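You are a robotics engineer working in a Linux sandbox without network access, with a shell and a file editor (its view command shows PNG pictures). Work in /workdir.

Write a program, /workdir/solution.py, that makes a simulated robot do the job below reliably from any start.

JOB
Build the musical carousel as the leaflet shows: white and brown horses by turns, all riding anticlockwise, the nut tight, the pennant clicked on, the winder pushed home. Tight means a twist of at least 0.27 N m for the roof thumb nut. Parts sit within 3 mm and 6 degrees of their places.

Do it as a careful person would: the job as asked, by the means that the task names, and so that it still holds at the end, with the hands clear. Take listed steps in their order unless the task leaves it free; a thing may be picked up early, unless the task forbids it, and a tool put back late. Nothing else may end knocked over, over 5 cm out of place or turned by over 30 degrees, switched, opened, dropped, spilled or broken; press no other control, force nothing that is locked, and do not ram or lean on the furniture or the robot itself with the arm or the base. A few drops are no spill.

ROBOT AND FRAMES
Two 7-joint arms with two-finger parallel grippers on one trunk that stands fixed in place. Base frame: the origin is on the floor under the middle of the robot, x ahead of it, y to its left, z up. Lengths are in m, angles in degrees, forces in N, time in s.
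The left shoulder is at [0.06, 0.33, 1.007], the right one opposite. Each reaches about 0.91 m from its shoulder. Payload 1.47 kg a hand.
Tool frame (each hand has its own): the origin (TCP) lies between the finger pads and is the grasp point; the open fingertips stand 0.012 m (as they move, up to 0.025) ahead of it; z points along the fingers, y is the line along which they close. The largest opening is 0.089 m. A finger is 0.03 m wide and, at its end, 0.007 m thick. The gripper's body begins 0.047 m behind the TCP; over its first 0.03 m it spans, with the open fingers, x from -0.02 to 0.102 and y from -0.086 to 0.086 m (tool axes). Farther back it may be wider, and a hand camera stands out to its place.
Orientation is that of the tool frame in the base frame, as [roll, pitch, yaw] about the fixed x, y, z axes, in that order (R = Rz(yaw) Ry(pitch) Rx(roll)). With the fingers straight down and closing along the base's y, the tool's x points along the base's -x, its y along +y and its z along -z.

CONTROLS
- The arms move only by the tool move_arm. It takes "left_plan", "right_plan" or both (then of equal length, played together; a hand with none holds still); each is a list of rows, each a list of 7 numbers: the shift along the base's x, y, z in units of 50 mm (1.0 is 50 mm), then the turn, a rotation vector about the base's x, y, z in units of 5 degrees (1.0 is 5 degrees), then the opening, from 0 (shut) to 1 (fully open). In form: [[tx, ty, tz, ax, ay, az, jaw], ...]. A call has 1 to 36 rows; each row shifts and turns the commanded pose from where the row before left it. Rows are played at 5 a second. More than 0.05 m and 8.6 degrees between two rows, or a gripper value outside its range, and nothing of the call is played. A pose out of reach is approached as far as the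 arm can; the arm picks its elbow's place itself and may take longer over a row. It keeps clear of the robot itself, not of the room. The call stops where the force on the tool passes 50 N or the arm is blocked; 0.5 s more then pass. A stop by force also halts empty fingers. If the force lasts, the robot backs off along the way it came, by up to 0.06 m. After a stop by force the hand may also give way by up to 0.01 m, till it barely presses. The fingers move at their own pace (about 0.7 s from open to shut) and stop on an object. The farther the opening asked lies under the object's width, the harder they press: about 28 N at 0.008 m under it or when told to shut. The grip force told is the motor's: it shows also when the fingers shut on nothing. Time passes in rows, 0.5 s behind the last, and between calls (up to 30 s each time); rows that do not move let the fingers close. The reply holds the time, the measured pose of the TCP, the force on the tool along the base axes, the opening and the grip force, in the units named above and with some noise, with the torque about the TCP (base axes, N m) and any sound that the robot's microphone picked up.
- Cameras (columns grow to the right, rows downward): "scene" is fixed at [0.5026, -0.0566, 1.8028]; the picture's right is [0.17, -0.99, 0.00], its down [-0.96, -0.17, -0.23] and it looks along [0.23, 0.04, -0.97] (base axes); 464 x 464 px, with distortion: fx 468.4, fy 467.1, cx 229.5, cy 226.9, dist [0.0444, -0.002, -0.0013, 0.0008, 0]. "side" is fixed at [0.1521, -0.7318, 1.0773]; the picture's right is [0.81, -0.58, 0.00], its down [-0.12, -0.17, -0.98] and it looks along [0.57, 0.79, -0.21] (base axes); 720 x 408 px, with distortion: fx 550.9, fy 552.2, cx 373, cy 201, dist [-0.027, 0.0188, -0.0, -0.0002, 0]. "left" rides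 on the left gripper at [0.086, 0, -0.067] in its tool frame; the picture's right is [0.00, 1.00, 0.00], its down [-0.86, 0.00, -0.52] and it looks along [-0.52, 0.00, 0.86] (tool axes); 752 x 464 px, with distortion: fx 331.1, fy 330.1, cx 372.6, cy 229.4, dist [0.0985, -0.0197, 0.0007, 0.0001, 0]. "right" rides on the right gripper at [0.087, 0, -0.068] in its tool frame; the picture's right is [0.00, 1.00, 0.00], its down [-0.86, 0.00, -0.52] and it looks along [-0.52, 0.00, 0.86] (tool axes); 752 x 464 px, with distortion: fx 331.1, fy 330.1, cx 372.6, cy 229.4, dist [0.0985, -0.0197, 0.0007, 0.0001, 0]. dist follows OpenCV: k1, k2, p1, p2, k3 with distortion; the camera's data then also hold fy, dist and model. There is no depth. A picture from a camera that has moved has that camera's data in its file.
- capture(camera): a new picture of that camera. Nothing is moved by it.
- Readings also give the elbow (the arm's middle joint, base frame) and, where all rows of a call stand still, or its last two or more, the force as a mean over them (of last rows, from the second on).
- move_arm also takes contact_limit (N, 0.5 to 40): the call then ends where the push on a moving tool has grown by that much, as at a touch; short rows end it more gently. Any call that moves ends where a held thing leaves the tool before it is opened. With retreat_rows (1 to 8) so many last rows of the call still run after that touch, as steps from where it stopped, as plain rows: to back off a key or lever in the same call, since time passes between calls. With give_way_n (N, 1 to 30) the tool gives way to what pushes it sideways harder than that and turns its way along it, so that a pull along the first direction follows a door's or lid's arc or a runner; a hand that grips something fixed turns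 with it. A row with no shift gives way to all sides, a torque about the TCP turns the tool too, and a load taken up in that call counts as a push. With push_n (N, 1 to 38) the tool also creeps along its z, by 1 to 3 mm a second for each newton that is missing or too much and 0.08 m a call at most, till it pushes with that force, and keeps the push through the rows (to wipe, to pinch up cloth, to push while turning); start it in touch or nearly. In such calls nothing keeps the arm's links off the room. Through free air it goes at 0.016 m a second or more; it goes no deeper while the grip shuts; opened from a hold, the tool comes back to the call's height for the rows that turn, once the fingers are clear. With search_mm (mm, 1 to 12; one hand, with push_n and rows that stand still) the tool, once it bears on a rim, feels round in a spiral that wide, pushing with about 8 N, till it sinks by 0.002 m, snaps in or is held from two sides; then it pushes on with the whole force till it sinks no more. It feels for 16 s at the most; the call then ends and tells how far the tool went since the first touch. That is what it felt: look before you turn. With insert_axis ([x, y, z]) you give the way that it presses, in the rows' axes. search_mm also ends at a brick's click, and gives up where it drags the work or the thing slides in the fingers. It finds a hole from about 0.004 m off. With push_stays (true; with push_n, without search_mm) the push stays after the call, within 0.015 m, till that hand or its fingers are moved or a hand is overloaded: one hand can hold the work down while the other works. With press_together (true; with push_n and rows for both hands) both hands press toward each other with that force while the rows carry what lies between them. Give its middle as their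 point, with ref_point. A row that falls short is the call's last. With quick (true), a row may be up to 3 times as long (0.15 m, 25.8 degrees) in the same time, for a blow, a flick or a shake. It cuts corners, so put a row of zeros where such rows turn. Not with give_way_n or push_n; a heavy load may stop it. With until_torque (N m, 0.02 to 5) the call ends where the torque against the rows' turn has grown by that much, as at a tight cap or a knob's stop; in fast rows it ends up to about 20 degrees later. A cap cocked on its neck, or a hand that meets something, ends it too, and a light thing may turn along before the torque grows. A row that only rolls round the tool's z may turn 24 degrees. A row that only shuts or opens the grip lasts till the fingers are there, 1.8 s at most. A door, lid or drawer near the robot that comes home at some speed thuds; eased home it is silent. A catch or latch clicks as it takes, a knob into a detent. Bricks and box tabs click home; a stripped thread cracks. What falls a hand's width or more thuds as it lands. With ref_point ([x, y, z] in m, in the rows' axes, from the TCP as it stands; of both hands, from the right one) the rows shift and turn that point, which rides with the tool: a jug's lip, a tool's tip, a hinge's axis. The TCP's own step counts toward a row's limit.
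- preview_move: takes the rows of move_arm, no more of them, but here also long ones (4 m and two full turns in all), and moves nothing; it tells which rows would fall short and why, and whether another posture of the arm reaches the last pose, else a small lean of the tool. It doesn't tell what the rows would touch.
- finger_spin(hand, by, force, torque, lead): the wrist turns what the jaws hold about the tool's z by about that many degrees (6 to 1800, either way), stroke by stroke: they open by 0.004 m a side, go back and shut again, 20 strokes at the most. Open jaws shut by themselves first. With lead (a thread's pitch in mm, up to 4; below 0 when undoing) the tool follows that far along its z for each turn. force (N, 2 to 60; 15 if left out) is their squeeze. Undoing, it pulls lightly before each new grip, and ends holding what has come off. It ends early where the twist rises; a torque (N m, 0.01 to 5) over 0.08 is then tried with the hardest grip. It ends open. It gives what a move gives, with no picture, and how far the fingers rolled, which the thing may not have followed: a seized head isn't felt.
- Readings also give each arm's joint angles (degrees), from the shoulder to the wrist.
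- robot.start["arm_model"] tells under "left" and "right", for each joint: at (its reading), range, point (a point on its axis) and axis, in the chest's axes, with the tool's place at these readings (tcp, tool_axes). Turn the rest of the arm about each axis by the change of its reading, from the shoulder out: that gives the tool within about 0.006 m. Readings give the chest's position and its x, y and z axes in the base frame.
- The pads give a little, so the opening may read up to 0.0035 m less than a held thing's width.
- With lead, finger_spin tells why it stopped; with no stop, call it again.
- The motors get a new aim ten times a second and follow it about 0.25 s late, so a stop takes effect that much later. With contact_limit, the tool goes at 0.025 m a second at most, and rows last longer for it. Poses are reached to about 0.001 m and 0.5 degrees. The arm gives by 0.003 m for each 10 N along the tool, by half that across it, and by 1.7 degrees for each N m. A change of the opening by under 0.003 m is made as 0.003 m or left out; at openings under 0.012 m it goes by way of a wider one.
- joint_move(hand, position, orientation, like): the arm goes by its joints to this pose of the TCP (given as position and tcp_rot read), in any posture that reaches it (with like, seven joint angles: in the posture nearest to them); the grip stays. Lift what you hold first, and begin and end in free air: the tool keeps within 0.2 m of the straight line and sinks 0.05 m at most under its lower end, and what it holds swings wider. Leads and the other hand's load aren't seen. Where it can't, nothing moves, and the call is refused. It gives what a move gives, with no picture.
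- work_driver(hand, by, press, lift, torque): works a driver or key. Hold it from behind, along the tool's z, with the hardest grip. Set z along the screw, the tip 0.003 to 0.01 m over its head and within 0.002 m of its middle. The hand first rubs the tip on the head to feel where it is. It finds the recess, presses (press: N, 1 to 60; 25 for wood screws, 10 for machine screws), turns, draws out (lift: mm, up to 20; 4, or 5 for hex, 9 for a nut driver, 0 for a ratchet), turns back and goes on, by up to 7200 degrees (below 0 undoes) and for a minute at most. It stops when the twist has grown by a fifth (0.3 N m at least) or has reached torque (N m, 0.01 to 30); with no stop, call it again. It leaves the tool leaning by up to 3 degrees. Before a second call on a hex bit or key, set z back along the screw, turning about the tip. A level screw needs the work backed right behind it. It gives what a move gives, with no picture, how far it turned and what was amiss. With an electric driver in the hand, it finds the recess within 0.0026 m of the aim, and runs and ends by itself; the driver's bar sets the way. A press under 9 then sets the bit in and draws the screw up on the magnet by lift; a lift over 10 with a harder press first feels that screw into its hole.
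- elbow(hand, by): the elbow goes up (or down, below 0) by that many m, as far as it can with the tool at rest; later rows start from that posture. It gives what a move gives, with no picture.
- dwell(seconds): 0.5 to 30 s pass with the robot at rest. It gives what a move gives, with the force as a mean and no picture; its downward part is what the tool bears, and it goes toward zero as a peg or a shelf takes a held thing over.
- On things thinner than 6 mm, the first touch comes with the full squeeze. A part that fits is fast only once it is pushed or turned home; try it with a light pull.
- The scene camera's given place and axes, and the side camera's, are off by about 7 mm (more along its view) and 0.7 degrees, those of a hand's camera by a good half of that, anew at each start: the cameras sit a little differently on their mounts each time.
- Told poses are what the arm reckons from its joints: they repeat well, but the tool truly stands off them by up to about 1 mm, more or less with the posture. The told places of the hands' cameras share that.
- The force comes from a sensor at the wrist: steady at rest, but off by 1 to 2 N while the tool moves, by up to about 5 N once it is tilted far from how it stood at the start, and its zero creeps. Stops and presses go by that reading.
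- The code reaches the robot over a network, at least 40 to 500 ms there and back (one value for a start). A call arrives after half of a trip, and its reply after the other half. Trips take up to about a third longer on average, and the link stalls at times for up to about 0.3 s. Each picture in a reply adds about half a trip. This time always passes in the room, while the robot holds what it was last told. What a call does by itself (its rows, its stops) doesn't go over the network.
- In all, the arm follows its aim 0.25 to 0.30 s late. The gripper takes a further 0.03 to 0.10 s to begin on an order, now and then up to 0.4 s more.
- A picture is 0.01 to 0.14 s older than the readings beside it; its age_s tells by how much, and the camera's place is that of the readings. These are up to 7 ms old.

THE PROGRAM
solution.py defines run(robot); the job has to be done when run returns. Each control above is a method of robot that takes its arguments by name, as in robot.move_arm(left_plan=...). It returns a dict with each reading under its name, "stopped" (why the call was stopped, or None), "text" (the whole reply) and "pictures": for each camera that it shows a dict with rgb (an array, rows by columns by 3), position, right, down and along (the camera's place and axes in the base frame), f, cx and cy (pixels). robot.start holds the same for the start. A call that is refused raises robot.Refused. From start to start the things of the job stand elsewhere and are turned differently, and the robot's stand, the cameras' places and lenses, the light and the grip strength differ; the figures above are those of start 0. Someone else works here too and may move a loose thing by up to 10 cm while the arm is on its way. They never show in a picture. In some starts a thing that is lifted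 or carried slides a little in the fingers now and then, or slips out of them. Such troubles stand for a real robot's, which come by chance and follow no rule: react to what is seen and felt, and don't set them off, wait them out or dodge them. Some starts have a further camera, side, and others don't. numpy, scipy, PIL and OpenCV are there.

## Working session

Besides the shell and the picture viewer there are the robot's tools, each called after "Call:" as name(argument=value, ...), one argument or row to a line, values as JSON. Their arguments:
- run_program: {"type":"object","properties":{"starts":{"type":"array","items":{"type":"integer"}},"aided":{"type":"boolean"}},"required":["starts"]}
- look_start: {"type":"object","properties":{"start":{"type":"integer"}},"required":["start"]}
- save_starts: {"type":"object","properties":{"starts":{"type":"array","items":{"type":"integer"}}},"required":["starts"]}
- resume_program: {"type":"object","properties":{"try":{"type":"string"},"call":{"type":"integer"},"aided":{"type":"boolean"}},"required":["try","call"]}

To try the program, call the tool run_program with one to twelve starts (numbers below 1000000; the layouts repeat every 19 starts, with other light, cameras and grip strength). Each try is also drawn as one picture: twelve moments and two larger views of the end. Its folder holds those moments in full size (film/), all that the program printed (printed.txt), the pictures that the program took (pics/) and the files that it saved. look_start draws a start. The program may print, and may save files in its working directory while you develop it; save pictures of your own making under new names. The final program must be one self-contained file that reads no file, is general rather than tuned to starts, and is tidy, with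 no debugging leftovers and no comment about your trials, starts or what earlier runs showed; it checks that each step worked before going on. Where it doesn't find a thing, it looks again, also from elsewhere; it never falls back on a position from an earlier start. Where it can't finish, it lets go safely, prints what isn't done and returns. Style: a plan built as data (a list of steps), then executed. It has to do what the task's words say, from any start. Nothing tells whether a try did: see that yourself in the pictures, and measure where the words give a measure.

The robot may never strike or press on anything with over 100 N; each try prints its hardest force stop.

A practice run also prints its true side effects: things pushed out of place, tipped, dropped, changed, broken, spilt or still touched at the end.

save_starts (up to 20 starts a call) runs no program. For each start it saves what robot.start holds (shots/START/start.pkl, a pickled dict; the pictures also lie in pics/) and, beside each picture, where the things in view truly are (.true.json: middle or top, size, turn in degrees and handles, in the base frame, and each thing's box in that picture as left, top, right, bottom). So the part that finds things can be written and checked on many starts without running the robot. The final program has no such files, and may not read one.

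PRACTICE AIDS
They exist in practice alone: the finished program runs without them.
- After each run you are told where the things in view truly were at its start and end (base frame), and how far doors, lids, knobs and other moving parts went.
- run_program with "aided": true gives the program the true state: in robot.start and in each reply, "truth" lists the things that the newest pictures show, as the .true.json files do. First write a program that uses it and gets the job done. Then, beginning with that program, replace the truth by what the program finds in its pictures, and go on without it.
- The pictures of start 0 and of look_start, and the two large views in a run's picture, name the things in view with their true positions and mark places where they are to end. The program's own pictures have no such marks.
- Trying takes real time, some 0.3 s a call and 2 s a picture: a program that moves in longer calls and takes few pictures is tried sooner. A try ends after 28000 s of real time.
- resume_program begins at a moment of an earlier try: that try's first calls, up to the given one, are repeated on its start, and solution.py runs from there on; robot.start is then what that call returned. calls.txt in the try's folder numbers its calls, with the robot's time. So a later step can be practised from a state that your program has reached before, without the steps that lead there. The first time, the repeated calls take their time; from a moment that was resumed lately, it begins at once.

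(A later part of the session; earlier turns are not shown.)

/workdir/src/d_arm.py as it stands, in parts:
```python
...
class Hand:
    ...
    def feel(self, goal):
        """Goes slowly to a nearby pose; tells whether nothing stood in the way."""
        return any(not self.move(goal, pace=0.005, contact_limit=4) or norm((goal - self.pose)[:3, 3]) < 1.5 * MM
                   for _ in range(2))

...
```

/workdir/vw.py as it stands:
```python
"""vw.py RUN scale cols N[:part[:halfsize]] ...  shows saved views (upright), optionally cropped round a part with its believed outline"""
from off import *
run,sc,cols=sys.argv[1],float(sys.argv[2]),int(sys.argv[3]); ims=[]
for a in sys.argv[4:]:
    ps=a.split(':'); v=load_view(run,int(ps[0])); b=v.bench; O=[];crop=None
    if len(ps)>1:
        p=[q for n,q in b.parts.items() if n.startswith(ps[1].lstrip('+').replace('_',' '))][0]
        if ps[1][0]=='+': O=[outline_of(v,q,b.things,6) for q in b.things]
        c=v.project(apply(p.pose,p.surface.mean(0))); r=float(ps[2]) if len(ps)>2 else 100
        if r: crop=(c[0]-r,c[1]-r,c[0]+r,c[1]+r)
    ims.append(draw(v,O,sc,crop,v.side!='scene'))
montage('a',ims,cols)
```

View /workdir/v/a.png

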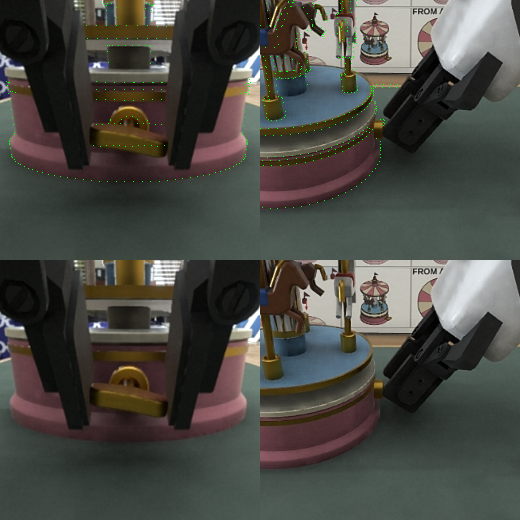

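```bash
cd /workdir && sed -n '/#641 /,$p' runs/036_start49/log.txt | sed 's/ q\[[^]]*\]//; s/ r\[[^]]*\]//; s/move_ //; s/contact_limit/cl/; s/ M\[[^]]*\]//; s/ T\[[^]]*\]//' | grep -v ' capture ' | grep -v "w88.8 g0" | cut -c1-190 | head -60
```

```text
REFIT [0.14 0.83]
REFIT [0.25 0.27 0.28 0.21 0.14 0.27 0.27 0.27 0.28 0.21 0.16 0.18 0.19 0.16 0.27 0.18 0.13 0.15 0.19 0.17 0.27 0.25 0.26 0.2 ]
LOCATE winder 0.65/89 0.64/90 0.64/90 0.64/89 0.59/90 0.59/89
FOUND winder [714.28 -85.74 770.75 | -4.53 -89.80 yaw -98.12]
TRUE winder [0.714, -0.086, 0.772] off [-0.29 -0.45 1.23] yaw -93.0 believed -98.1 tilt 91 [0.756, 0.787]
STEP set down the winder right heading 160 tilt 90 [14.03 17.19 0.00 | 84.57 -30.78 yaw -20.00]
 #655 r n18 t1356 p[713.5 -126.7 840.5] F[-0.5 -0.3 0. ] w50.1 g0
TAKE winder [0.02 -0.01 -0.02 | -0.05 0.34 yaw 0.06] err [0.72 -0.30 0.83 | 0.03 -0.03 yaw -0.03] dru 67/153 cov 93/25 pla 21/147 col 71/72 fwhor 37/25 swhor 29/254 fbhor 23/62 sbhor 65/45 w
TRUE winder [0.714, -0.086, 0.772] off [-0.32 -0.44 1.24] yaw -93.0 believed -97.7 tilt 91 [0.756, 0.787]
 #657 r n3 t1358 p[712.7 -116.1 819.6] F[-0.5 -0.4 0.4] w20.0 g0
 #658 r n8 {'cl': 4} t1360 p[713.9 -100.5 787.3] F[-0.5 -0.5 0.3] w20.0 g0
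 #659 r n2 t1361 p[713.3 -101.9 787.2] F[-0.5 -0.6 0. ] w20.0 g0
 #660 r n2 t1362 p[713.1 -100.3 787.4] F[-0.3 -0.6 0. ] w20.0 g0
 #661 r n2 t1363 p[713. -100.4 788.2] F[-0.5 -0.5 0. ] w20.0 g0
 #662 r n2 t1364 p[713.8 -101. 787.3] F[-0.6 -0.4 0. ] w20.0 g0
 #663 r n2 t1366 p[713.3 -101.5 787.2] F[-1.2 -1.3 0. ] w6.0 g27
 #664 r n4 t1367 p[713.2 -101.1 813.3] F[-0.6 1.2 -4.6] w6.0 g28
 #665 r n11 t1370 p[823. -324.9 792.7] F[-4.6 3.2 5.8] w6.4 g27
CHECKPOINT 665 lined winder cpu 165
REFIT [0.29 0.46 0.57 0.27 0.57 0.57 0.29 0.59 0.11 0.46 0.46 0.49 0.01 0.46 0.13 0.4 0.56 0.41 0.46 0.46 0.46 0.57 0.59 0.43]
SIGHT [-0.36 1.98 -0.53 | 1.50 -1.70 yaw -4.24] base [-0.00 0.00 0.00 | 0.00 0.00 yaw 0.00] [0.59, 0.0, 0.76, 0.97]
TRUE winder [0.837, -0.315, 0.777] off [0.36 1.42 -1.63] yaw -143.0 believed -157.0 tilt 91 [0.761, 0.792]
 #668 r n3 t1373 p[824.3 -325. 792.1] F[-11.8 2.9 17. ] w6.4 g28
 #669 r n3 t1374 p[823.5 -324.4 786.2] F[-7.4 3.5 20.9] w6.4 g28
 #670 r n2 t1375 p[823.6 -324.6 786. ] F[-9.7 4.2 25. ] w6.4 g27
 #671 r n2 t1376 p[823.6 -324.7 785.9] F[-8.8 4.4 27.4] w6.4 g27
 #672 r n2 t1377 p[823.2 -325. 785.1] F[-7.6 4.7 29.2] w6.4 g28
 #673 r n7 {'cl': 2.5} t1378 p[821.7 -327.8 778.1] F[-0.1 1.2 -3.1] w6.0 g27 STOP stopped in row 3 (right hand): touch
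AT [1.66 -0.14 -2.00 | 0.72 -0.10 yaw -1.12]
 #674 r n2 t1379 p[823.6 -325.2 783.1] F[-0.6 -0.5 0.2] w17.9 g0
 #675 r n7 t1381 p[805.5 -340.5 838.1] F[-0.6 -0.2 0. ] w17.9 g0
REFIT [0.48 0.5 0.5 0.5 0.53 0.49 0.52 0.55 0.52 0.44 0.53 0.49 0.44 0.52 0.52 0.51 0.45 0.56 0.43 0.5 0.55 0.46 0.51 0.52]
DOWN winder [836.57 -317.46 770.13 | -70.51 -54.20 yaw -167.95] dru 0/152 cov 0/34 pla 0/96 col 1/12 fwhor 0/35 swhor 1/9 sbhor 0/21 win 57/106
TRUE winder [0.835, -0.319, 0.775] off [-1.72 -1.65 4.78] yaw -142.0 believed -167.9 tilt 92 [0.76, 0.79]
STEP set down the winder right heading 0 tilt 90 [-5.00 9.66 -0.00 | 90.00 0.00 yaw -180.00]
 #678 r n31 t1397 p[806. -339. 837.3] F[-0.8 -0.4 0.1] w50.1 g0
  | right hand out of reach, approached as far as the arm can: row 5 (row 5: the arm is stretched; short by 0.002 m and 4.0 degrees)
CHECKPOINT 678 trouble cpu 179
CHECKPOINT 678 trouble cpu 179
PRINT Once more, since the right hand fell short of its aim.
 #680 r n2 t1399 p[806. -339. 837.7] F[-0.7 -0.4 -0.1] w58.0 g0
 #681 r n15 t1403 p[500.1 -480.2 1030.1] F[-0.6 -0.2 0. ] w58.0 g0
FOLLOW 0.09 > 0.20 [0.00 0.00 0.00 | 0.00 0.00 yaw -0.00] [73.60 0.00 24.00 | 0.00 -0.00 yaw -0.00]
FOLLOW 0.12 > 0.12 [0.00 0.00 0.00 | 0.00 0.00 yaw -0.00] [73.60 -0.00 24.00 | 0.00 -0.01 yaw -0.00]
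REFIT [0.05 0.01 0.01 0.01 0.01 0.01 0.01 0.01 0.01 0.01 0.01 0.01 0.01 0.01 0.01 0.01 0.01 0.01 0.01 0.01 0.01 0.01 0.01 0.01]
LEFT winder [-0.02 0.01 -0.03 | 0.00 0.01 yaw -0.00] dru 3/384 cov 17/131 pla 7/415 roo 20/196 col 14/163 fwhor 19/64 swhor 9/480 fbhor 10/221 sbhor 9/186 win 0/78
TRUE winder [0.835, -0.319, 0.775] off [128.7 -241.89 2.87] yaw -142.0 believed -97.8 tilt 92 [0.76, 0.79]
TRUE drum [0.908, -0.269, 0.852] off [192. -263.11 -1.76] yaw -142.0 believed -97.8 tilt 6 [0.737, 0.966]
REFIT [0.05 0.01 0.01 0.01 0.01 0.01 0.01 0.01 0.01 0.01 0.01 0.01 0.01 0.01 0.01 0.01 0.01 0.01 0.01 0.01 0.01 0.01 0.01 0.01]
REFIT [0.45 0.73]
LOCATE drum
LOCATE drum
LOCATE drum
PRINT Once more, since the drum is not to be found.
REFIT [0.79 0.77]
LOCATE drum
LOCATE drum
LOCATE drum
PRINT Once more, since the drum is not to be found.
REFIT [0.82 0.78]
```

```bash
cd /workdir && for s in 42 43 44 46 48 50 54; do echo == $s; grep -v ' capture ' runs/036_start$s/log.txt | grep -v CHECKPOINT | awk '/^STEP/{st=$0} /fell short/{print substr(st,1,70); print p2; print p1} {p2=p1; p1=$0}' | sed 's/move_ //; s/contact_limit/cl/; s/ M\[[^]]*\]//; s/ T\[[^]]*\]//; s/ F\[[^]]*\]//' | cut -c1-220; done
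```

```text
== 42
STEP mount the second white horse right heading -110 tilt 20 [-0.83 -2
 #457 r n11 t1179 p[522.3 -102.9 944.4] r[177.3 73. 120.6] w50.5 g0 q[175 -81 -88 107 -129 153 -50]
  | right hand out of reach, approached as far as the arm can: row 1 (row 1: joint 1 at its end (1 is at the shoulder); short by 0.002 m and 5.0 degrees)
== 43
STEP mount the first white horse right heading 150 tilt 50 [8.18 -4.72
  | right hand out of reach, approached as far as the arm can: row 15 (row 15: the arm is stretched; short by 0.001 m and 5.0 degrees)
 #229 r n1 t534 p[658.2 65.8 948.7] r[-179.9 -4.5 43.6] w50.4 g0 q[-142 -65 155 22 24 91 -15]
== 44
STEP set in the pennant right heading 170 tilt 35 [3.96 -0.70 30.53 | 
 #601 r n14 t1232 p[559.6 -41.3 1082. ] r[179.7 17.5 71.6] w49.6 g0 q[32 50 15 22 -24 122 -39]
  | right hand out of reach, approached as far as the arm can: row 1 (row 1: the arm is stretched; short by 0.001 m and 4.0 degrees)
STEP set in the pennant right heading 170 tilt 35 [3.96 -0.70 30.53 | 
 #653 r n14 t1362 p[559.9 -42.7 1081. ] r[179.4 17.8 71. ] w49.6 g0 q[39 47 -14 28 -2 119 -44]
  | right hand out of reach, approached as far as the arm can: row 1 (row 1: the arm is stretched; short by 0.002 m and 4.0 degrees)
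== 46
STEP mount the first white horse right heading 150 tilt 50 [8.18 -4.72
  | right hand out of reach, approached as far as the arm can: row 15 (row 15: the arm is stretched; short by 0.001 m and 5.0 degrees)
 #270 r n1 t587 p[662.7 59.1 947.7] r[179.5 -4.6 45.1] w50.4 g0 q[-138 -67 128 23 48 93 -21]
== 48
STEP mount the first white horse right heading 150 tilt 50 [8.18 -4.72
  | right hand out of reach, approached as far as the arm can: row 17 (row 17: the arm is stretched; short by 0.001 m and 6.0 degrees)
 #232 r n2 t500 p[651.2 92.6 942.7] r[179.1 -6.1 52.7] w49.7 g0 q[28 68 42 21 -38 90 -11]
STEP click on the pennant left heading 0 tilt 40 [-4.33 0.00 45.00 | 0
 #576 l n12 t1241 p[558.6 35.4 1090.2] r[-179.9 19.8 -84.7] w49.7 g0 q[34 50 18 23 -30 122 -51]
  | left hand out of reach, approached as far as the arm can: row 1 (row 1: the arm is stretched; short by 0.0 m and 6.0 degrees)
== 50
STEP set in the pennant left heading 20 tilt 42 [-7.09 -2.58 30.07 | -
 #569 l n12 t1173 p[561.2 28.4 1092.6] r[179.9 20.6 -92. ] w49.6 g0 q[36 52 16 19 -32 122 -59]
  | left hand out of reach, approached as far as the arm can: row 1 (row 1: the arm is stretched; short by 0.001 m and 6.0 degrees)
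== 54
STEP mount the first white horse right heading 160 tilt 50 [8.87 -3.23
  | right hand out of reach, approached as far as the arm can: row 21 (row 21: the arm is stretched; short by 0.002 m and 5.0 degrees)
 #247 r n7 t487 p[643.6 89.2 951.9] r[166.5 -3.5 80.9] w49.5 g0 q[24 47 25 58 -28 68 -32]
```

```bash
cd /workdir && cat hs.py; python hs.py 36.45 36.47 36.43 | cut -c1-200; for s in 42 43 44 45 46 47 48 49 50 54; do echo == $s; grep -A1 -E "^LEFT .* horse" runs/036_start$s/log.txt | grep -v "^--" | sed 's/ dru .*//; s/TRUE .* off/ T/; s/ \[0\.[0-9]*, 0\.[0-9]*\]//; s/LEFT //; s/ horse//' | paste - - | cut -c1-140; done
```

```text
"""hs.py RUN.START: true horse yaws (rel. to drum) and platform yaw whenever they change"""
from off import *
for run in sys.argv[1:]:
    last=None; out=[]; cur={}
    marks={int(l.split()[1]):l.split()[2:-2] for l in open(rdir(run)+'/log.txt') if l.startswith('CHECKPOINT') and 'lined' in l}
    for n in view_numbers(run):
        for m in [m for m in marks if m<n]: out.append('<'+''.join(w[0] for w in marks[m][1:-1])+marks.pop(m)[-1][:3]+'>')
        T=pickle.load(open(rdir(run)+'/view%04d.pkl'%n,'rb'))['truth']
        d=[t for t in T if t['name']=='carousel drum']
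        if not d: continue
        d=d[0]; K=shift(*d['centre'][:2],0.749)@turn(z=d['yaw'])@shift(-0.00145)
        for x in T:
            c=apply(inv(K),x['centre'])*1000
            if norm(c[:2])<60 and c[2]<109:
                if 'horse' in x['name']: cur[round(np.degrees(np.arctan2(c[1],c[0]))/90)%4]='%d/%d'%(wrap(x['yaw']-d['yaw'],90),x['tilt'])
                if 'platform' in x['name']: cur[-1]='P%d/%d'%(wrap(x['yaw']-d['yaw'],90),x['tilt'])
        s=' '.join(cur.get(k,'-') for k in range(-1,4))
        if s!=last and len(cur)>1: out.append('#%d %s;'%(n,s))
        last=s
    print(run,*out[4:])
36.45 <fbhor> #254 P2/3 2/1 - - -; #260 P0/0 1/3 - - -; <sbhor> #280 P-3/3 1/3 - - 0/0; #287 P-1/0 1/3 1/3 - 1/2; <fwhor> #305 P-3/3 1/3 -1/6 0/1 0/6; #306 P-2/3 1/3 -1/6 0/1 0/6; #311 P0/0 1/3 2/3 2/
36.47 <fbhor> #171 P1/3 1/0 - - -; #177 P1/1 1/3 - - -; <sbhor> #188 P1/0 1/3 - - -; #200 P1/3 1/3 - - 1/2; #207 P0/0 1/3 0/3 - 0/2; <fwhor> #227 P0/3 1/3 0/6 2/0 0/6; #233 P0/0 1/3 0/3 2/3 1/3; <swho
36.43 <fbhor> #167 P1/3 0/1 - - -; #174 P0/0 0/3 - - -; <sbhor> #196 P-2/3 0/3 - - 1/1; #197 P-2/2 0/3 -1/5 - 1/1; #202 P-1/0 0/3 0/3 - 0/3; <fwhor> #220 P0/3 0/3 0/6 1/0 1/4; #221 P-1/3 0/3 0/6 1/0 1
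== 42
first brown [-0.30 -0.26 -0.19 | -0.25 3.21 yaw 0.19]	 T [-0.3 0.14 0.9 ] yaw -1.0 believed -1.5 tilt 3
second brown [-1.18 -0.03 0.23 | -0.44 3.85 yaw 0.77]	 T [-0.38 -1.3 0.54] yaw -91.0 believed -91.1 tilt 3
first white [-0.12 -0.80 0.46 | -1.56 2.60 yaw 0.19]	 T [-0.74 -0.7 0.28] yaw 180.0 believed 179.2 tilt 3
second white [0.29 -0.08 -0.67 | 1.03 1.40 yaw -0.17]	 T [45.05 46.42 0.91] yaw 91.0 believed -1.1 tilt 3
second white [-0.43 -0.51 0.11 | 0.58 2.76 yaw 0.49]	 T [44.45 46.68 0.25] yaw 91.0 believed -0.4 tilt 3
second white [-0.34 -0.52 0.57 | -0.51 3.17 yaw 1.68]	 T [43.97 46.08 -0.2 ] yaw 91.0 believed 0.7 tilt 3
second white [0.12 -0.55 0.39 | 0.93 2.26 yaw 0.34]	 T [44.56 47.26 0. ] yaw 91.0 believed -0.7 tilt 3
second white [0.55 0.02 -1.47 | 0.66 -0.82 yaw 0.67]	 T [46.53 46.59 1.83] yaw 91.0 believed -0.2 tilt 3
second white [-0.30 0.28 0.10 | -0.10 2.71 yaw -0.59]	 T [-0.2 -0.29 0.53] yaw -2.0 believed -1.7 tilt 3
== 43
first brown [-0.05 -0.03 -0.43 | 1.25 2.99 yaw -1.10]	 T [0.43 0.09 0.47] yaw 0.0 believed -0.9 tilt 3
second brown [-0.80 0.12 0.11 | -0.99 3.25 yaw 1.99]	 T [-0.29 -0.28 -0.13] yaw -90.0 believed -89.0 tilt 3
first white [-0.38 0.12 0.12 | 0.16 3.42 yaw 3.17]	 T [-0.28 -0.35 -0.26] yaw -178.0 believed -177.4 tilt 3
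first white [-0.05 0.96 0.42 | 0.29 2.83 yaw 3.47]	 T [-0.43 0.12 -0.33] yaw -178.0 believed -177.1 tilt 3
first white [-0.58 0.11 -0.01 | 0.54 2.95 yaw -0.36]	 T [-0.43 0.22 -0.09] yaw -180.0 believed 179.6 tilt 3
second white [-0.05 0.13 -0.26 | 0.16 3.26 yaw -0.72]	 T [0.59 -0.27 -0.11] yaw 0.0 believed -0.9 tilt 3
== 44
first brown [-0.51 -0.13 -0.28 | -0.39 3.24 yaw -0.94]	 T [0.27 0.46 0.63] yaw 0.0 believed -0.3 tilt 3
second brown [-0.57 0.07 0.04 | -0.85 2.86 yaw 0.68]	 T [-0.01 -0.28 0.44] yaw -90.0 believed -89.3 tilt 3
first white [-0.11 -1.05 -0.09 | -1.74 2.53 yaw 1.98]	 T [-0.3 -0.75 0.25] yaw -178.0 believed -177.8 tilt 3
second white [-0.45 0.31 -0.14 | -0.12 3.25 yaw 0.07]	 T [0.79 -0.25 0.46] yaw 1.0 believed 1.0 tilt 3
== 45
first brown [-0.11 -0.38 -0.25 | -0.75 2.75 yaw 0.67]	 T [-0.32 -0.03 0.34] yaw 1.0 believed -0.1 tilt 3
second brown [-0.38 -0.24 0.05 | -0.50 2.42 yaw 2.06]	 T [-0.59 -0.69 0.19] yaw -89.0 believed -88.8 tilt 2
first white [-0.15 -1.07 0.10 | -1.40 2.96 yaw 1.57]	 T [-1.11 -0.29 -0.08] yaw -178.0 believed -178.2 tilt 3
second white [-0.34 0.25 -0.19 | 0.49 2.66 yaw -0.44]	 T [0.4 0.29 0.1 ] yaw 0.0 believed -0.1 tilt 2
== 46
first brown [-0.36 -0.12 -0.33 | 0.29 3.36 yaw 0.30]	 T [0.22 -0.3 0.17] yaw 2.0 believed 1.4 tilt 3
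second brown [-0.35 -0.01 -0.27 | 0.52 3.24 yaw 1.17]	 T [-0.3 -1.34 -0.01] yaw -89.0 believed -88.7 tilt 3
first white [0.24 -0.76 0.13 | -2.17 2.25 yaw 2.81]	 T [-0.3 -0.44 -0.35] yaw -177.0 believed -177.0 tilt 3
first white [0.13 0.41 0.29 | -1.78 2.36 yaw 3.83]	 T [-0.46 0.08 -0.36] yaw -177.0 believed -176.2 tilt 3
first white [-0.69 0.28 -0.14 | 0.74 2.96 yaw 0.58]	 T [-0.86 0.11 -0.2 ] yaw -178.0 believed -178.9 tilt 3
second white [-0.44 0.40 -0.32 | 0.05 2.58 yaw -0.57]	 T [-0.01 -0.17 -0.07] yaw 1.0 believed 0.8 tilt 2
== 47
first brown [-0.19 0.12 -0.34 | 1.35 2.97 yaw -0.84]	 T [0.26 0.17 1.06] yaw -1.0 believed -2.1 tilt 3
second brown [-1.06 -0.03 -0.20 | -0.37 2.84 yaw 0.73]	 T [-0.03 -1.5 0.3 ] yaw -92.0 believed -91.1 tilt 2
first white [-0.07 0.46 0.01 | 0.41 3.10 yaw 2.06]	 T [-0.5 -0.09 0.16] yaw -180.0 believed -179.4 tilt 3
second white [-0.03 0.14 -0.05 | 1.22 2.97 yaw -1.13]	 T [0.59 -0.45 0.22] yaw -1.0 believed -1.7 tilt 3
== 48
first brown [-0.06 0.06 0.17 | 2.94 1.09 yaw -0.23]	 T [1.07 -0.91 0.31] yaw 1.0 believed -0.0 tilt 5
second brown [-0.28 0.06 0.25 | 0.08 3.03 yaw 2.62]	 T [0.06 -1.13 -0.51] yaw -88.0 believed -88.3 tilt 3
first white [-0.62 -0.47 0.10 | -1.02 3.02 yaw 3.30]	 T [-0.11 -0.58 -0.2 ] yaw -177.0 believed -176.7 tilt 3
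first white [-0.15 0.37 0.43 | -0.62 2.53 yaw 3.72]	 T [-0.21 -0.62 -0.18] yaw -177.0 believed -176.6 tilt 3
first white [-0.43 0.01 -0.02 | 0.14 2.99 yaw 0.92]	 T [0.05 -0.39 -0.15] yaw -179.0 believed -179.0 tilt 3
second white [-0.76 0.29 0.09 | 0.29 3.39 yaw -0.08]	 T [0.89 -0.58 -0.54] yaw 0.0 believed -0.1 tilt 3
== 49
first brown [-0.09 0.01 -0.48 | 1.88 2.77 yaw -1.54]	 T [0.48 0.14 1.41] yaw 1.0 believed 0.0 tilt 5
second brown [-0.04 -0.03 -0.09 | 0.74 3.17 yaw 1.74]	 T [0.02 -0.29 0.73] yaw -88.0 believed -88.9 tilt 3
first white [0.25 -0.68 -0.03 | -1.77 2.26 yaw 2.71]	 T [-0.59 -0.1 0.41] yaw -177.0 believed -177.0 tilt 3
second white [-0.49 0.24 -0.39 | 0.26 2.96 yaw -0.12]	 T [0.43 -0.55 0.79] yaw 1.0 believed 1.3 tilt 3
== 50
first brown [0.14 0.08 -0.41 | 0.90 3.00 yaw -1.10]	 T [0.77 -0.97 0.22] yaw 1.0 believed 0.4 tilt 3
second brown [-0.25 0.35 -0.11 | 0.78 2.81 yaw 1.95]	 T [-0.56 -1.12 -0.28] yaw -88.0 believed -88.1 tilt 3
first white [-0.26 -0.44 -0.37 | -0.86 3.17 yaw 2.25]	 T [0.1 -0.62 -0.39] yaw -178.0 believed -177.6 tilt 3
second white [-0.32 0.42 -0.34 | 0.30 3.56 yaw -1.74]	 T [0.89 -1.19 -0.28] yaw 0.0 believed -0.3 tilt 3
== 54
first brown [-0.96 -0.33 -0.03 | -1.63 2.53 yaw 0.30]	 T [0.82 -0.18 0.4 ] yaw -1.0 believed -1.8 tilt 3
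second brown [-0.80 -0.63 0.02 | -0.07 3.39 yaw -0.22]	 T [0. -0.7 0.33] yaw -91.0 believed -91.0 tilt 3
first white [0.00 -0.12 0.70 | -0.35 2.93 yaw 4.11]	 T [-0.14 0.03 -0.15] yaw -179.0 believed -178.1 tilt 3
first white [0.37 0.06 0.48 | -0.15 2.69 yaw 4.04]	 T [-0.66 0.12 0.17] yaw -179.0 believed -178.4 tilt 3
first white [-0.26 -0.14 0.18 | 0.05 3.33 yaw 0.60]	 T [-0.04 0.05 0.12] yaw 179.0 believed 178.6 tilt 3
second white [-0.63 -0.35 -0.03 | -2.49 1.34 yaw 0.24]	 T [0.89 -0.07 0.33] yaw -1.0 believed -1.7 tilt 3
```

```bash
cd /workdir && python hs.py 36.45 36.47 36.44 | sed 's/.*<swhor>//' | cut -c1-1100; for s in 43 46 48 49 54; do echo == $s; awk '/^STEP/{p=($0 ~ /first white/)} p && /^(STEP|SIGHT|ASKEW|LEFT|TRUE first white)/' runs/036_start$s/log.txt | sed 's/ dru .*//; s/TRUE .* off/ T/; s/ \[0\.[0-9]*, 0\.[0-9]*\]$//; s/ base \[[^]]*\]//' | awk '/^ASKEW/{print p2; print p1; print} /^(LEFT|STEP)/{print} {p2=p1; p1=$0}' | head -5 | cut -c1-140; done
```

```text
 #326 P0/0 1/3 2/3 2/3 3/0; #335 P1/2 0/0 3/5 3/5 3/4; #336 P1/2 0/0 3/5 3/4 4/3; #344 P1/0 0/2 3/0 2/3 3/3; <col> #371 P1/0 0/3 3/0 3/3 4/3; <roo> <nut> #552 P0/0 -1/3 2/0 2/3 4/3; #583 P0/0 -1/3 2/1 3/3 4/3; <pen> #614 P0/0 -1/3 2/2 3/3 4/3; #632 P0/0 -1/0 2/2 3/3 4/3; <win> #652 P0/0 -1/0 2/3 2/3 4/3; #654 P0/1 -1/4 2/4 3/3 5/3; #670 P0/0 -1/3 2/3 2/3 5/3; <win> #711 P-1/1 -1/3 2/4 2/3 4/4; #714 P-1/0 -1/3 2/3 2/3 5/3;
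 #253 P2/3 1/1 2/5 2/3 2/6; #254 P1/3 1/0 2/5 2/3 2/6; #259 P2/0 1/3 2/1 4/3 2/3; <col> #283 P2/0 1/3 2/2 4/3 2/3; <roo> #304 P2/0 1/3 2/3 4/3 2/3; <nut> #457 P2/0 1/3 2/3 5/3 2/3; <pen> #546 P2/0 0/3 1/3 4/3 1/3; <win> #567 P2/0 1/3 2/3 5/3 2/3;
 #224 P0/0 0/3 -1/3 2/3 1/0; #230 P2/3 0/0 1/6 2/3 2/6; #231 P2/3 0/0 0/6 2/3 2/6; #235 P1/0 1/3 0/0 3/3 1/3; <col> <roo> <nut> #483 P1/0 1/3 0/0 4/3 2/3; #506 P0/0 0/3 -1/0 3/3 1/3; <pen> #542 P0/0 0/3 -1/1 3/3 1/3; #552 P0/0 0/3 -1/0 3/3 1/3; #577 P1/0 0/3 -1/2 4/3 1/3; <pen> #591 P1/0 0/3 -1/3 4/3 1/3; <pen> <pen> <pen> #740 P1/0 1/3 0/3 4/3 1/3; <win> #757 P1/0 1/3 0/3 4/3 2/3; #759 P1/0 1/3 0/3 4/3 1/3; #787 P1/0 1/3 0/3 4/3 2/3;
== 43
STEP mount the first white horse right heading -30 tilt 40 [3.92 -2.26 98.73 | -70.00 -121.24 yaw -30.00]
SIGHT [0.26 0.03 0.08 | 0.03 -0.14 yaw -0.00] [0.67, 0.82, 0.78, 0.81]
 T [-0.59 -0.14 -0.49] yaw -179.0 believed 179.1 tilt 0
ASKEW [0.20 0.17 55.57 | 0.15 -2.77 yaw -0.48] [0.06 -0.96 0.12 | -3.06 -0.28 yaw -0.48]
LEFT first white horse [-0.38 0.12 0.12 | 0.16 3.42 yaw 3.17]
== 46
STEP mount the first white horse right heading -30 tilt 40 [3.92 -2.26 98.73 | -70.00 -121.24 yaw -30.00]
SIGHT [0.37 -0.05 0.18 | -0.01 -0.19 yaw 0.40] [0.66, 0.83, 0.78, 0.88]
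 T [-0.09 -1.16 0.21] yaw -178.0 believed -179.4 tilt 1
ASKEW [0.14 0.42 55.51 | 0.52 -2.33 yaw -1.41] [0.39 -0.66 0.01 | -2.74 -0.25 yaw 1.02]
LEFT first white horse [0.24 -0.76 0.13 | -2.17 2.25 yaw 2.81]
== 48
STEP mount the first white horse right heading -30 tilt 50 [8.18 -4.72 98.50 | -65.00 -112.58 yaw -30.00]
SIGHT [0.34 -0.80 0.07 | -0.51 -0.24 yaw -0.35] [0.64, 0.84, 0.83, 0.88]
 T [0.19 -1.28 -0.52] yaw -179.0 believed 178.9 tilt 0
ASKEW [0.72 -0.04 55.64 | 0.10 -3.08 yaw -2.31] [0.38 -1.35 0.30 | -3.60 -0.45 yaw 0.24]
LEFT first white horse [-0.62 -0.47 0.10 | -1.02 3.02 yaw 3.30]
== 49
STEP mount the first white horse right heading -30 tilt 40 [3.92 -2.26 98.73 | -70.00 -121.24 yaw -30.00]
SIGHT [-0.09 0.06 0.07 | 0.02 0.04 yaw -0.02] [0.57, 0.83, 0.81, 0.86]
 T [-0.39 -1.14 0.16] yaw -179.0 believed 179.4 tilt 0
ASKEW [0.05 0.41 55.30 | 0.47 -2.30 yaw -1.91] [0.17 -0.68 -0.08 | -2.34 -0.34 yaw 0.34]
LEFT first white horse [0.25 -0.68 -0.03 | -1.77 2.26 yaw 2.71]
== 54
STEP mount the first white horse right heading -30 tilt 50 [8.18 -4.72 98.50 | -65.00 -112.58 yaw -30.00]
SIGHT [-0.13 -0.09 0.19 | -0.04 0.10 yaw -0.23] [0.53, 0.78, 0.81, 0.81]
 T [-0.53 0.51 -0.28] yaw -179.0 believed 178.8 tilt 1
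ASKEW [0.08 0.27 55.55 | 0.78 -2.70 yaw -0.96] [0.09 -0.41 0.33 | -2.83 -0.04 yaw 0.72]
LEFT first white horse [0.00 -0.12 0.70 | -0.35 2.93 yaw 4.11]
```

```bash
cd /workdir && awk '/^STEP/{p=($0 ~ /second white/)} p' runs/036_start42/log.txt | grep -v ' capture ' | grep -vE "^(CHECKPOINT|REFIT|TRUE plat)" | grep -v "w88.8 g0" | sed 's/ r\[[^]]*\]//; s/move_ //; s/contact_limit/cl/; s/ M\[[^]]*\]//; s/ T\[[^]]*\]//; s/second white horse/SW/; s/ err .* swhor/ swhor/; s/ dru .* swhor/ swhor/; s/ fbhor.*//' | grep -E "^(STEP|TAKE|TRUE|SIGHT|PRINT|LEFT|FOUND|LOCATE|DOWN)|STOP|g2[0-9]|\|" | cut -c1-150 | head -64
```

```text
STEP mount the SW right heading -150 tilt 20 [-2.10 -1.21 101.54 | -80.00 138.56 yaw -150.00]
TAKE SW [-0.08 0.05 0.00 | 0.23 1.43 yaw -0.62] swhor 80/202 win 87/26
TRUE SW [0.571, -0.332, 0.797] off [-0.49 -0.08 0.78] yaw -92.0 believed -91.9 tilt 6 [0.746, 0.847]
 #247 r n2 t523 p[572.6 -333.7 849.9] F[0.1 0.4 0.2] w11.5 g28 q[10 14 -7 122 -19 40 80]
 #248 r n4 t525 p[572.8 -333.9 875.8] F[0.3 0.4 -0.1] w11.5 g28 q[10 11 -7 121 -18 43 78]
 #249 r n18 t529 p[685.5 -95.2 925.9] F[0.5 -0.1 -0.2] w0.0 g20 q[10 28 12 93 -11 41 11] STOP stopped in row 15 (right hand): the held thing left the 
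PRINT Once more, since the SW slipped out of the fingers.
LEFT SW [0.29 -0.08 -0.67 | 1.03 1.40 yaw -0.17] swhor 7/470
TRUE SW [0.752, -0.014, 0.856] off [45.05 46.42 0.91] yaw 91.0 believed -1.1 tilt 3 [0.807, 0.905]
LOCATE SW 0.59/89 0.58/89 0.58/89
FOUND SW [616.32 -85.50 753.70 | 62.51 -63.51 yaw 134.65]
TRUE SW [0.582, -0.119, 0.755] off [-0.61 0.24 0.56] yaw 134.0 believed 134.7 tilt 90 [0.749, 0.762]
STEP set down the SW left heading -90 tilt 50 [-0.00 -25.03 29.34 | -130.00 0.00 yaw -90.00]
TAKE SW [-0.28 -0.54 -0.08 | -0.37 0.39 yaw 0.27] swhor 68/425
TRUE SW [0.582, -0.119, 0.755] off [-0.64 0.15 0.33] yaw 134.0 believed 134.5 tilt 90 [0.749, 0.762]
 #291 l n2 t676 p[595.9 -106.1 779.3] F[0. -0.4 -0.5] w4.7 g26 q[61 63 -19 60 -25 64 -72]
 #292 l n4 t677 p[596. -106.3 805.1] F[-0.2 -0.4 -1.2] w4.7 g26 q[61 61 -19 61 -25 66 -73]
 #293 l n36 t686 p[545.3 -192.4 863.1] F[-0.4 -0.6 -1.1] w4.7 g26 q[93 54 -51 94 -16 20 78]
 #294 l n5 t688 p[547.4 -238.2 795.4] F[-0.2 -0.8 -0.6] w4.7 g25 q[88 66 -46 79 -13 23 81]
SIGHT [-0.08 -0.74 0.38 | -0.46 0.34 yaw 0.20] base [-0.00 0.00 0.00 | 0.00 0.00 yaw 0.00] [0.65, 0.81, 0.95, 0.95]
TRUE SW [0.571, -0.239, 0.814] off [-0.16 -0.97 0.46] yaw -92.0 believed -91.6 tilt 1 [0.766, 0.862]
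 #298 l n2 t694 p[547.5 -238.1 797.4] F[-0.2 -0.5 -1.1] w4.7 g26 q[88 66 -46 80 -13 23 81]
 #299 l n3 {'cl': 4} t695 p[548. -238.4 807.5] F[-0.4 -0.8 -1.1] w4.7 g26 q[88 65 -46 80 -13 24 80]
 #300 l n36 t704 p[591.3 -106.4 813.5] F[-0.5 -0.5 -0.9] w4.7 g26 q[56 64 -14 48 -20 77 -71]
 #301 l n4 t706 p[595.5 -106.1 800.5] F[-0.2 -0.5 -0.9] w4.7 g26 q[59 62 -16 59 -27 68 -72]
 #302 l n5 {'cl': 4} t707 p[596.6 -106.9 779.2] F[-0.2 -0.3 -0.3] w4.7 g26 q[60 64 -18 59 -25 65 -72]
PRINT Once more, since the SW has shifted too far in the fingers.
LEFT SW [-0.43 -0.51 0.11 | 0.58 2.76 yaw 0.49] swhor 14/495
TRUE SW [0.752, -0.014, 0.856] off [44.45 46.68 0.25] yaw 91.0 believed -0.4 tilt 3 [0.807, 0.905]
STEP set down the SW left heading -90 tilt 50 [-0.00 -25.03 29.34 | -130.00 0.00 yaw -90.00]
TAKE SW [-0.42 -0.47 -0.07 | -0.35 0.40 yaw 0.15] swhor 67/420
TRUE SW [0.583, -0.121, 0.755] off [-0.45 -0.81 0.32] yaw 134.0 believed 134.7 tilt 90 [0.749, 0.762]
 #343 l n2 t832 p[596.6 -107.3 780.4] F[-0.1 -0.5 -0.4] w4.7 g26 q[63 64 -24 60 -21 63 -74]
 #344 l n4 t833 p[596.6 -107.2 805.6] F[0.2 -0.9 -0.7] w4.7 g26 q[64 62 -24 61 -21 65 -75]
 #345 l n36 t843 p[545.6 -192.7 864.1] F[-0.2 -0.9 -0.5] w4.7 g27 q[96 57 -56 95 -2 19 68]
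 #346 l n5 t844 p[546.5 -238.7 795.7] F[0. -1.2 -0.7] w4.7 g26 q[91 69 -51 80 0 22 73]
SIGHT [0.27 -1.11 0.68 | -2.49 0.06 yaw -1.15] base [-0.00 0.00 0.00 | 0.00 0.00 yaw 0.00] [0.63, 0.78, 0.95, 0.95]
TRUE SW [0.572, -0.239, 0.815] off [-0.34 -0.16 0.71] yaw -94.0 believed -93.1 tilt 3 [0.767, 0.863]
 #350 l n2 t852 p[546.4 -238.8 798.1] F[0.1 -0.8 -0.7] w4.7 g26 q[91 69 -52 80 0 23 73]
 #351 l n2 {'cl': 4} t853 p[546.5 -238.4 808.7] F[0.1 -0.6 -0.9] w4.7 g27 q[91 68 -52 80 0 23 72]
 #352 l n36 t862 p[597.1 -105.9 798.7] F[0.3 -1. -0.9] w4.7 g26 q[57 59 -12 63 -30 64 -71]
 #353 l n4 {'cl': 4} t863 p[598.5 -106.2 780.2] F[0.5 -0.9 -0.9] w4.7 g26 q[56 61 -12 61 -30 64 -70]
PRINT Once more, since the SW has shifted too far in the fingers.
LEFT SW [-0.34 -0.52 0.57 | -0.51 3.17 yaw 1.68] swhor 12/495
TRUE SW [0.752, -0.014, 0.856] off [43.97 46.08 -0.2 ] yaw 91.0 believed 0.7 tilt 3 [0.807, 0.905]
STEP set down the SW left heading -90 tilt 50 [-0.00 -25.03 29.34 | -130.00 0.00 yaw -90.00]
TAKE SW [-0.27 -0.39 -0.09 | -0.22 0.28 yaw 0.27] swhor 69/417
TRUE SW [0.583, -0.121, 0.755] off [-1.13 -0.59 0.37] yaw 133.0 believed 133.5 tilt 90 [0.749, 0.762]
 #394 l n2 t988 p[597.4 -107.2 780.2] F[-0.1 -0.6 -0.8] w4.7 g26 q[64 64 -25 61 -20 62 -75]
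 #395 l n4 t989 p[597.1 -107.6 805.7] F[0.1 -0.5 -0.6] w4.7 g27 q[64 61 -25 62 -20 64 -76]
 #396 l n36 t995 p[552.9 -102. 952.3] F[-0.8 -0.9 -0.5] w0.0 g23 q[67 22 -28 105 14 29 -2] STOP stopped in row 22 (left hand): the held thing left the
  | heard: thud, thud
 #397 l n2 t996 p[552.7 -101.4 954.1] F[-0.2 -0.8 -0.8] w0.0 g24 q[67 22 -28 104 14 29 -2]
 #398 l n3 {'cl': 4} t998 p[553.2 -103. 964.5] F[-0.2 -0.8 -0.3] w0.0 g23 q[68 21 -28 104 13 30 -2]
 #399 l n27 t1004 p[597.3 -105.7 799.8] F[0.2 -0.3 -0.5] w0.0 g23 q[65 62 -26 62 -19 63 -76]
 #400 l n4 {'cl': 4} t1006 p[598.5 -106.7 788. ] F[0.6 -0.5 0.2] w0.0 g22 q[64 63 -25 61 -19 62 -76] STOP stopped in row 4 (left hand): touch
 #401 l n2 {'cl': 4} t1007 p[597.8 -106.9 788.2] F[0.5 -0.5 0.4] w0.0 g22 q[64 63 -25 61 -20 62 -75] STOP stopped in row 2 (left hand): touch
PRINT Once more, since the left hand was stopped on its way.
LEFT SW [0.12 -0.55 0.39 | 0.93 2.26 yaw 0.34] swhor 14/513
TRUE SW [0.752, -0.014, 0.856] off [44.56 47.26 0. ] yaw 91.0 believed -0.7 tilt 3 [0.807, 0.905]
LOCATE SW 0.67/87 0.67/87 0.67/87 0.61/87 0.42/91 0.31/87
FOUND SW [545.08 -86.03 759.14 | 58.10 65.03 yaw -151.49]
TRUE SW [0.58, -0.118, 0.762] off [-0.86 -0.5 0.67] yaw -133.0 believed -151.5 tilt 88 [0.746, 0.779]
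STEP set down the SW right heading 110 tilt 80 [4.83 -13.26 96.63 | -93.97 -34.20 yaw 110.00]
```

```bash
cd /workdir && sed -n '/winder has shifted/,$p' runs/036_start42/log.txt | grep -E "^(REFIT|TRUE|LEFT|FOLLOW|LOCATE|PRINT)|#8[0-9][0-9] .*capture" | cut -c1-170 | head -14; grep -c . /dev/null; for s in 42 43 44 45 46 47 48 49 50 54; do awk '/^STEP/{st=$5" "$6} /^REFIT/{m=0; n=split($0,a,/[][ ]+/); for(i=2;i<=n;i++) if(a[i]+0>m) m=a[i]+0; f=a[2]} /^SIGHT/{if(m<0.56) printf "%s:%s>%s ", st, f, m}' runs/036_start$s/log.txt; echo; done; cat off.py | sed -n '/def load_state/,/^def view_numbers/p' | head -50
```

```text
PRINT Once more, since the winder has shifted too far in the fingers.
 #839 capture left
FOLLOW 0.29 > 0.49 [-0.04 0.00 0.13 | 0.00 0.00 yaw -7.50] [75.53 0.00 24.10 | 9.23 1.90 yaw -0.05]
 #840 capture right
REFIT [0.48 0.46 0.45 0.45 0.46 0.45 0.46 0.45 0.46 0.44 0.45 0.46 0.46 0.45 0.45 0.46 0.46 0.44 0.44 0.46 0.45 0.45 0.46 0.43]
LEFT winder [2.39 0.16 0.43 | 8.80 1.32 yaw 0.27] dru 16/275 cov 28/95 pla 31/338 roo 39/34 col 37/153 fwhor 35/77 swhor 45/328 fbhor 18/98 sbhor 12/49 win 47/66
TRUE winder [0.699, -0.084, 0.773] off [4.48 2.21 -0.15] yaw -81.0 believed -102.7 tilt 3 [0.768, 0.777]
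TRUE drum [0.687, -0.012, 0.854] off [-24.08 1.79 -0.32] yaw -81.0 believed -103.0 tilt 0 [0.749, 0.96]
 #846 capture left
 #848 capture left
 #850 capture left
 #852 capture left
 #854 capture left
 #857 capture right
0
winder right:0.18>0.38 winder right:0.28>0.41 
roof right:0.54>0.54 winder right:0.31>0.39 
roof right:0.43>0.43 
roof right:0.26>0.54 winder right:0.21>0.4 winder right:0.24>0.36 winder right:0.23>0.39 
roof right:0.5>0.5 winder right:0.2>0.28 
roof right:0.5>0.5 winder right:0.32>0.52 
roof right:0.53>0.53 winder right:0.5>0.52 
roof right:0.51>0.51 winder right:0.23>0.31 winder right:0.2>0.23 winder right:0.21>0.25 
roof right:0.53>0.53 winder right:0.33>0.53 
movement right:0.52>0.55 roof right:0.48>0.5 
def load_state(run,call=None):
    f=sorted(glob.glob(rdir(run)+'/state*.pkl'))[-1] if call is None else rdir(run)+'/state%04d.pkl'%call
    return bench_of(pickle.load(open(f,'rb')))
def load_view(run,n,b=None):
    d=pickle.load(open(rdir(run)+'/view%04d.pkl'%n,'rb')); own=bench_of(d['state']); b=b or own
    pic=dict(d['pic'],rgb=cv2.imdecode(d['png'],1))
    if d['side']=='scene': v=View(pic,b.overhead)
    else:
        i=d['side']=='right'; h=own.hands[i]
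        v=View(pic,b.hands[i].camera,[Body('fingers',gripper_solids(round(h.width/MM))[:5],h.pose),own.other(h).gripper,own.other(h).forearm],h.pose@HAND_CAMERA)
    v.bench,v.truth,v.number,v.side=own,d['truth'],n,d['side']; return v
def view_numbers(run): return [int(f[-8:-4]) for f in sorted(glob.glob(rdir(run)+'/view*.pkl'))]
```

```bash
cd /workdir && for s in 44 50 47; do echo == $s; awk '/^STEP/{p=($0 ~ /pennant/)} p && /^(STEP|TAKE|SIGHT|LEFT|TRUE penn|PRESS)/' runs/036_start$s/log.txt | sed 's/ err .* pen / pen /; s/ dru .* pen / pen /; s/TRUE .* off/ T/; s/ \[0\.[0-9]*, [01]\.[0-9]*\]$//; s/ base \[[^]]*\]//; s/pennant //; s/\(tilt [0-9]*\) \[.*/\1/' | awk '/^ T/{print; next} /^(SIGHT|LEFT|TAKE)/{printf "%s", $0; next} {print}' | cut -c1-170 | head -14; done
```

```text
== 44
STEP set in the right heading 180 tilt 42
TAKE [0.20 0.19 -0.01 | 0.00 0.00 yaw -0.00] pen 87/91 T [-0.32 0.1 -0. ] yaw -90.0 believed -87.7 tilt 0
SIGHT [-1.06 -0.16 -0.11 | -0.03 1.75 yaw 1.91] [0.82, 0.0, 0.0, 0.79] T [-0.37 -1.18 0.51] yaw -94.0 believed -88.4 tilt 0
SIGHT [-0.01 -0.01 -0.05 | -0.03 0.00 yaw 0.40] [0.7, 0.0, 0.0, 0.8] T [-0.85 -0.89 0.34] yaw -97.0 believed -90.5 tilt 2
SIGHT [-0.04 -0.01 0.01 | -0.01 0.14 yaw 0.14] [0.68, 0.0, 0.0, 0.8] T [-0.78 -0.81 0.42] yaw -97.0 believed -90.3 tilt 2
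SIGHT [0.02 -0.03 0.02 | -0.10 0.18 yaw 0.21] [0.72, 0.0, 0.0, 0.81] T [-0.36 -0.5 0.58] yaw -97.0 believed -90.6 tilt 2
LEFT [0.16 -0.03 0.70 | -1.24 -0.40 yaw 6.60] pen 76/245 T [1.6 0.41 0.27] yaw -69.0 believed -84.2 tilt 0
STEP set in the left heading 10 tilt 42
TAKE [-0.56 0.15 -0.04 | 0.25 0.04 yaw 0.04] pen 78/128 T [1.58 -0.14 0.31] yaw -69.0 believed -84.2 tilt 0
SIGHT [-0.31 0.08 -0.04 | 0.43 0.61 yaw -0.05] [0.66, 0.35, 0.0, 0.77] T [1.45 -0.13 0.74] yaw -69.0 believed -84.2 tilt 0
LEFT [0.45 0.28 0.31 | 0.30 -3.14 yaw 6.36] pen 80/225 T [0.45 -0.5 0.35] yaw -75.0 believed -84.3 tilt 0
STEP set in the right heading 170 tilt 35
LEFT [-0.27 0.11 0.37 | 0.41 1.20 yaw -0.01] cov 95/11 pla 74/105 roo 72/982 fwhor 46/89 swhor 74/149 fbhor 74/26 sbhor 60/37 nut 89/113 pen 86/162 T [1.66 0.16 0.76] yaw
STEP set in the left heading 10 tilt 42
== 50
STEP set in the right heading 180 tilt 42
TAKE [0.60 0.18 -0.02 | 0.00 0.00 yaw -0.00] pen 92/93 T [0.19 -0.07 -0.93] yaw -90.0 believed -88.9 tilt 0
SIGHT [0.46 -0.08 -0.23 | -0.11 1.48 yaw 2.85] [0.69, 0.0, 0.0, 0.78] T [-2. -1.48 -0.55] yaw -106.0 believed -88.6 tilt 0
LEFT [-0.24 0.30 0.59 | 1.20 0.74 yaw -11.11] pen 78/273 T [0.01 -0. -0.27] yaw -109.0 believed -103.0 tilt 0
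STEP set in the left heading 20 tilt 42
LEFT [-0.09 0.17 0.43 | 0.20 2.42 yaw -5.86] pla 85/68 roo 78/1013 fwhor 64/16 swhor 71/62 sbhor 61/54 nut 91/110 pen 84/193 T [-0.91 0.36 0.06] yaw -109.0 believed -97.7
STEP set in the left heading 20 tilt 42
TAKE [-0.37 -0.23 0.00 | -0.08 -0.10 yaw -0.79] pen 82/154 T [-0.61 -0. 0.05] yaw -109.0 believed -98.8 tilt 0
SIGHT [0.34 0.14 0.06 | 0.22 -2.28 yaw -3.23] [0.88, 0.0, 0.0, 0.81] T [0.43 -0.61 -0.22] yaw -102.0 believed -101.7 tilt 0
LEFT [-0.34 -0.03 0.15 | -0.16 -0.27 yaw -1.70] pen 89/268 T [-0.39 -0.38 0.04] yaw -93.0 believed -93.7 tilt 0
STEP click on the right heading 180 tilt 40
TAKE [-0.13 -0.08 0.10 | 0.11 -0.06 yaw -0.03] pen 85/94 T [-0.28 -0.54 -0.06] yaw -93.0 believed -93.8 tilt 0
PRESS 15 False
PRESS 27 True
== 47
STEP set in the right heading 180 tilt 42
TAKE [0.24 -0.01 -0.01 | 0.00 0.00 yaw -0.00] pen 87/87 T [-0.2 0.16 -0.25] yaw -92.0 believed -89.6 tilt 0
SIGHT [-0.32 -0.04 -0.19 | -0.24 0.34 yaw -0.01] [0.75, 0.0, 0.0, 0.77] T [-0.18 -0. -0.33] yaw -97.0 believed -94.6 tilt 0
LEFT [-0.20 0.16 0.58 | 0.05 0.42 yaw -0.50] pen 82/199 T [0.21 0.15 0.34] yaw -96.0 believed -94.5 tilt 0
STEP click on the right heading 180 tilt 35
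TAKE [-0.02 0.07 -0.00 | 0.03 0.03 yaw 0.02] pen 86/84 T [0.14 0.15 0.34] yaw -96.0 believed -94.5 tilt 0
PRESS 15 False
PRESS 27 True
LEFT [-2.17 -0.11 -0.23 | -0.18 1.13 yaw 0.01] pen 87/83 T [0.14 -1.95 1.53] yaw -96.0 believed -93.9 tilt 0
STEP click on the right heading 180 tilt 40
TAKE [-0.03 0.23 0.05 | 0.11 -0.02 yaw -0.03] pen 91/85 T [-0.05 -1.97 1.47] yaw -96.0 believed -93.9 tilt 0
PRESS 15 True
LEFT [-1.75 -0.09 -0.01 | -0.08 0.12 yaw -0.00] pen 91/93 T [0.49 -1.54 1.19] yaw -96.0 believed -93.9 tilt 0
```

```bash
cd /workdir && for s in 44 50; do awk '/^STEP/{p=($0 ~ /set in the pennant/)} p && /capture/{c2=c1; c1=$1} p && /^(TAKE|SIGHT|LEFT)/{printf "%s %s %s; ", $1, c2, c1}' runs/036_start$s/log.txt; echo; done
```

```text
TAKE  #517; SIGHT #529 #530; SIGHT #542 #543; SIGHT #552 #553; SIGHT #565 #566; LEFT #577 #578; TAKE #578 #582; SIGHT #591 #592; LEFT #597 #598; LEFT #607 #608; TAKE #633 #636; SIGHT #644 #645; LEFT #649 #650; LEFT #659 #660; TAKE #685 #688; SIGHT #695 #696; LEFT #701 #702; TAKE #702 #706; SIGHT #716 #717; LEFT #724 #725; 
TAKE  #548; SIGHT #556 #557; LEFT #565 #566; LEFT #575 #576; TAKE #601 #604; SIGHT #610 #611; LEFT #617 #618; 
```

```bash
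cd /workdir && python vw.py 36.50 2 4 548:pennant:60 556:pennant:70 557:pennant:60 565:pennant:60 566:pennant:60 604:pennant:60 610:pennant:70 611:pennant:60 && cp v/a.png v/b.png && python vw.py 36.44 2 4 577:pennant:60 578:pennant:60 591:pennant:70 592:pennant:60 && python -c "
import cv2,numpy as np
a,b=cv2.imread('v/a.png'),cv2.imread('v/b.png'); w=max(a.shape[1],b.shape[1]); p=lambda x:np.pad(x,((0,0),(0,w-x.shape[1]),(0,0))); cv2.imwrite('v/a.png',np.vstack([p(b),p(a)]))"
```

```text
(no output)
```

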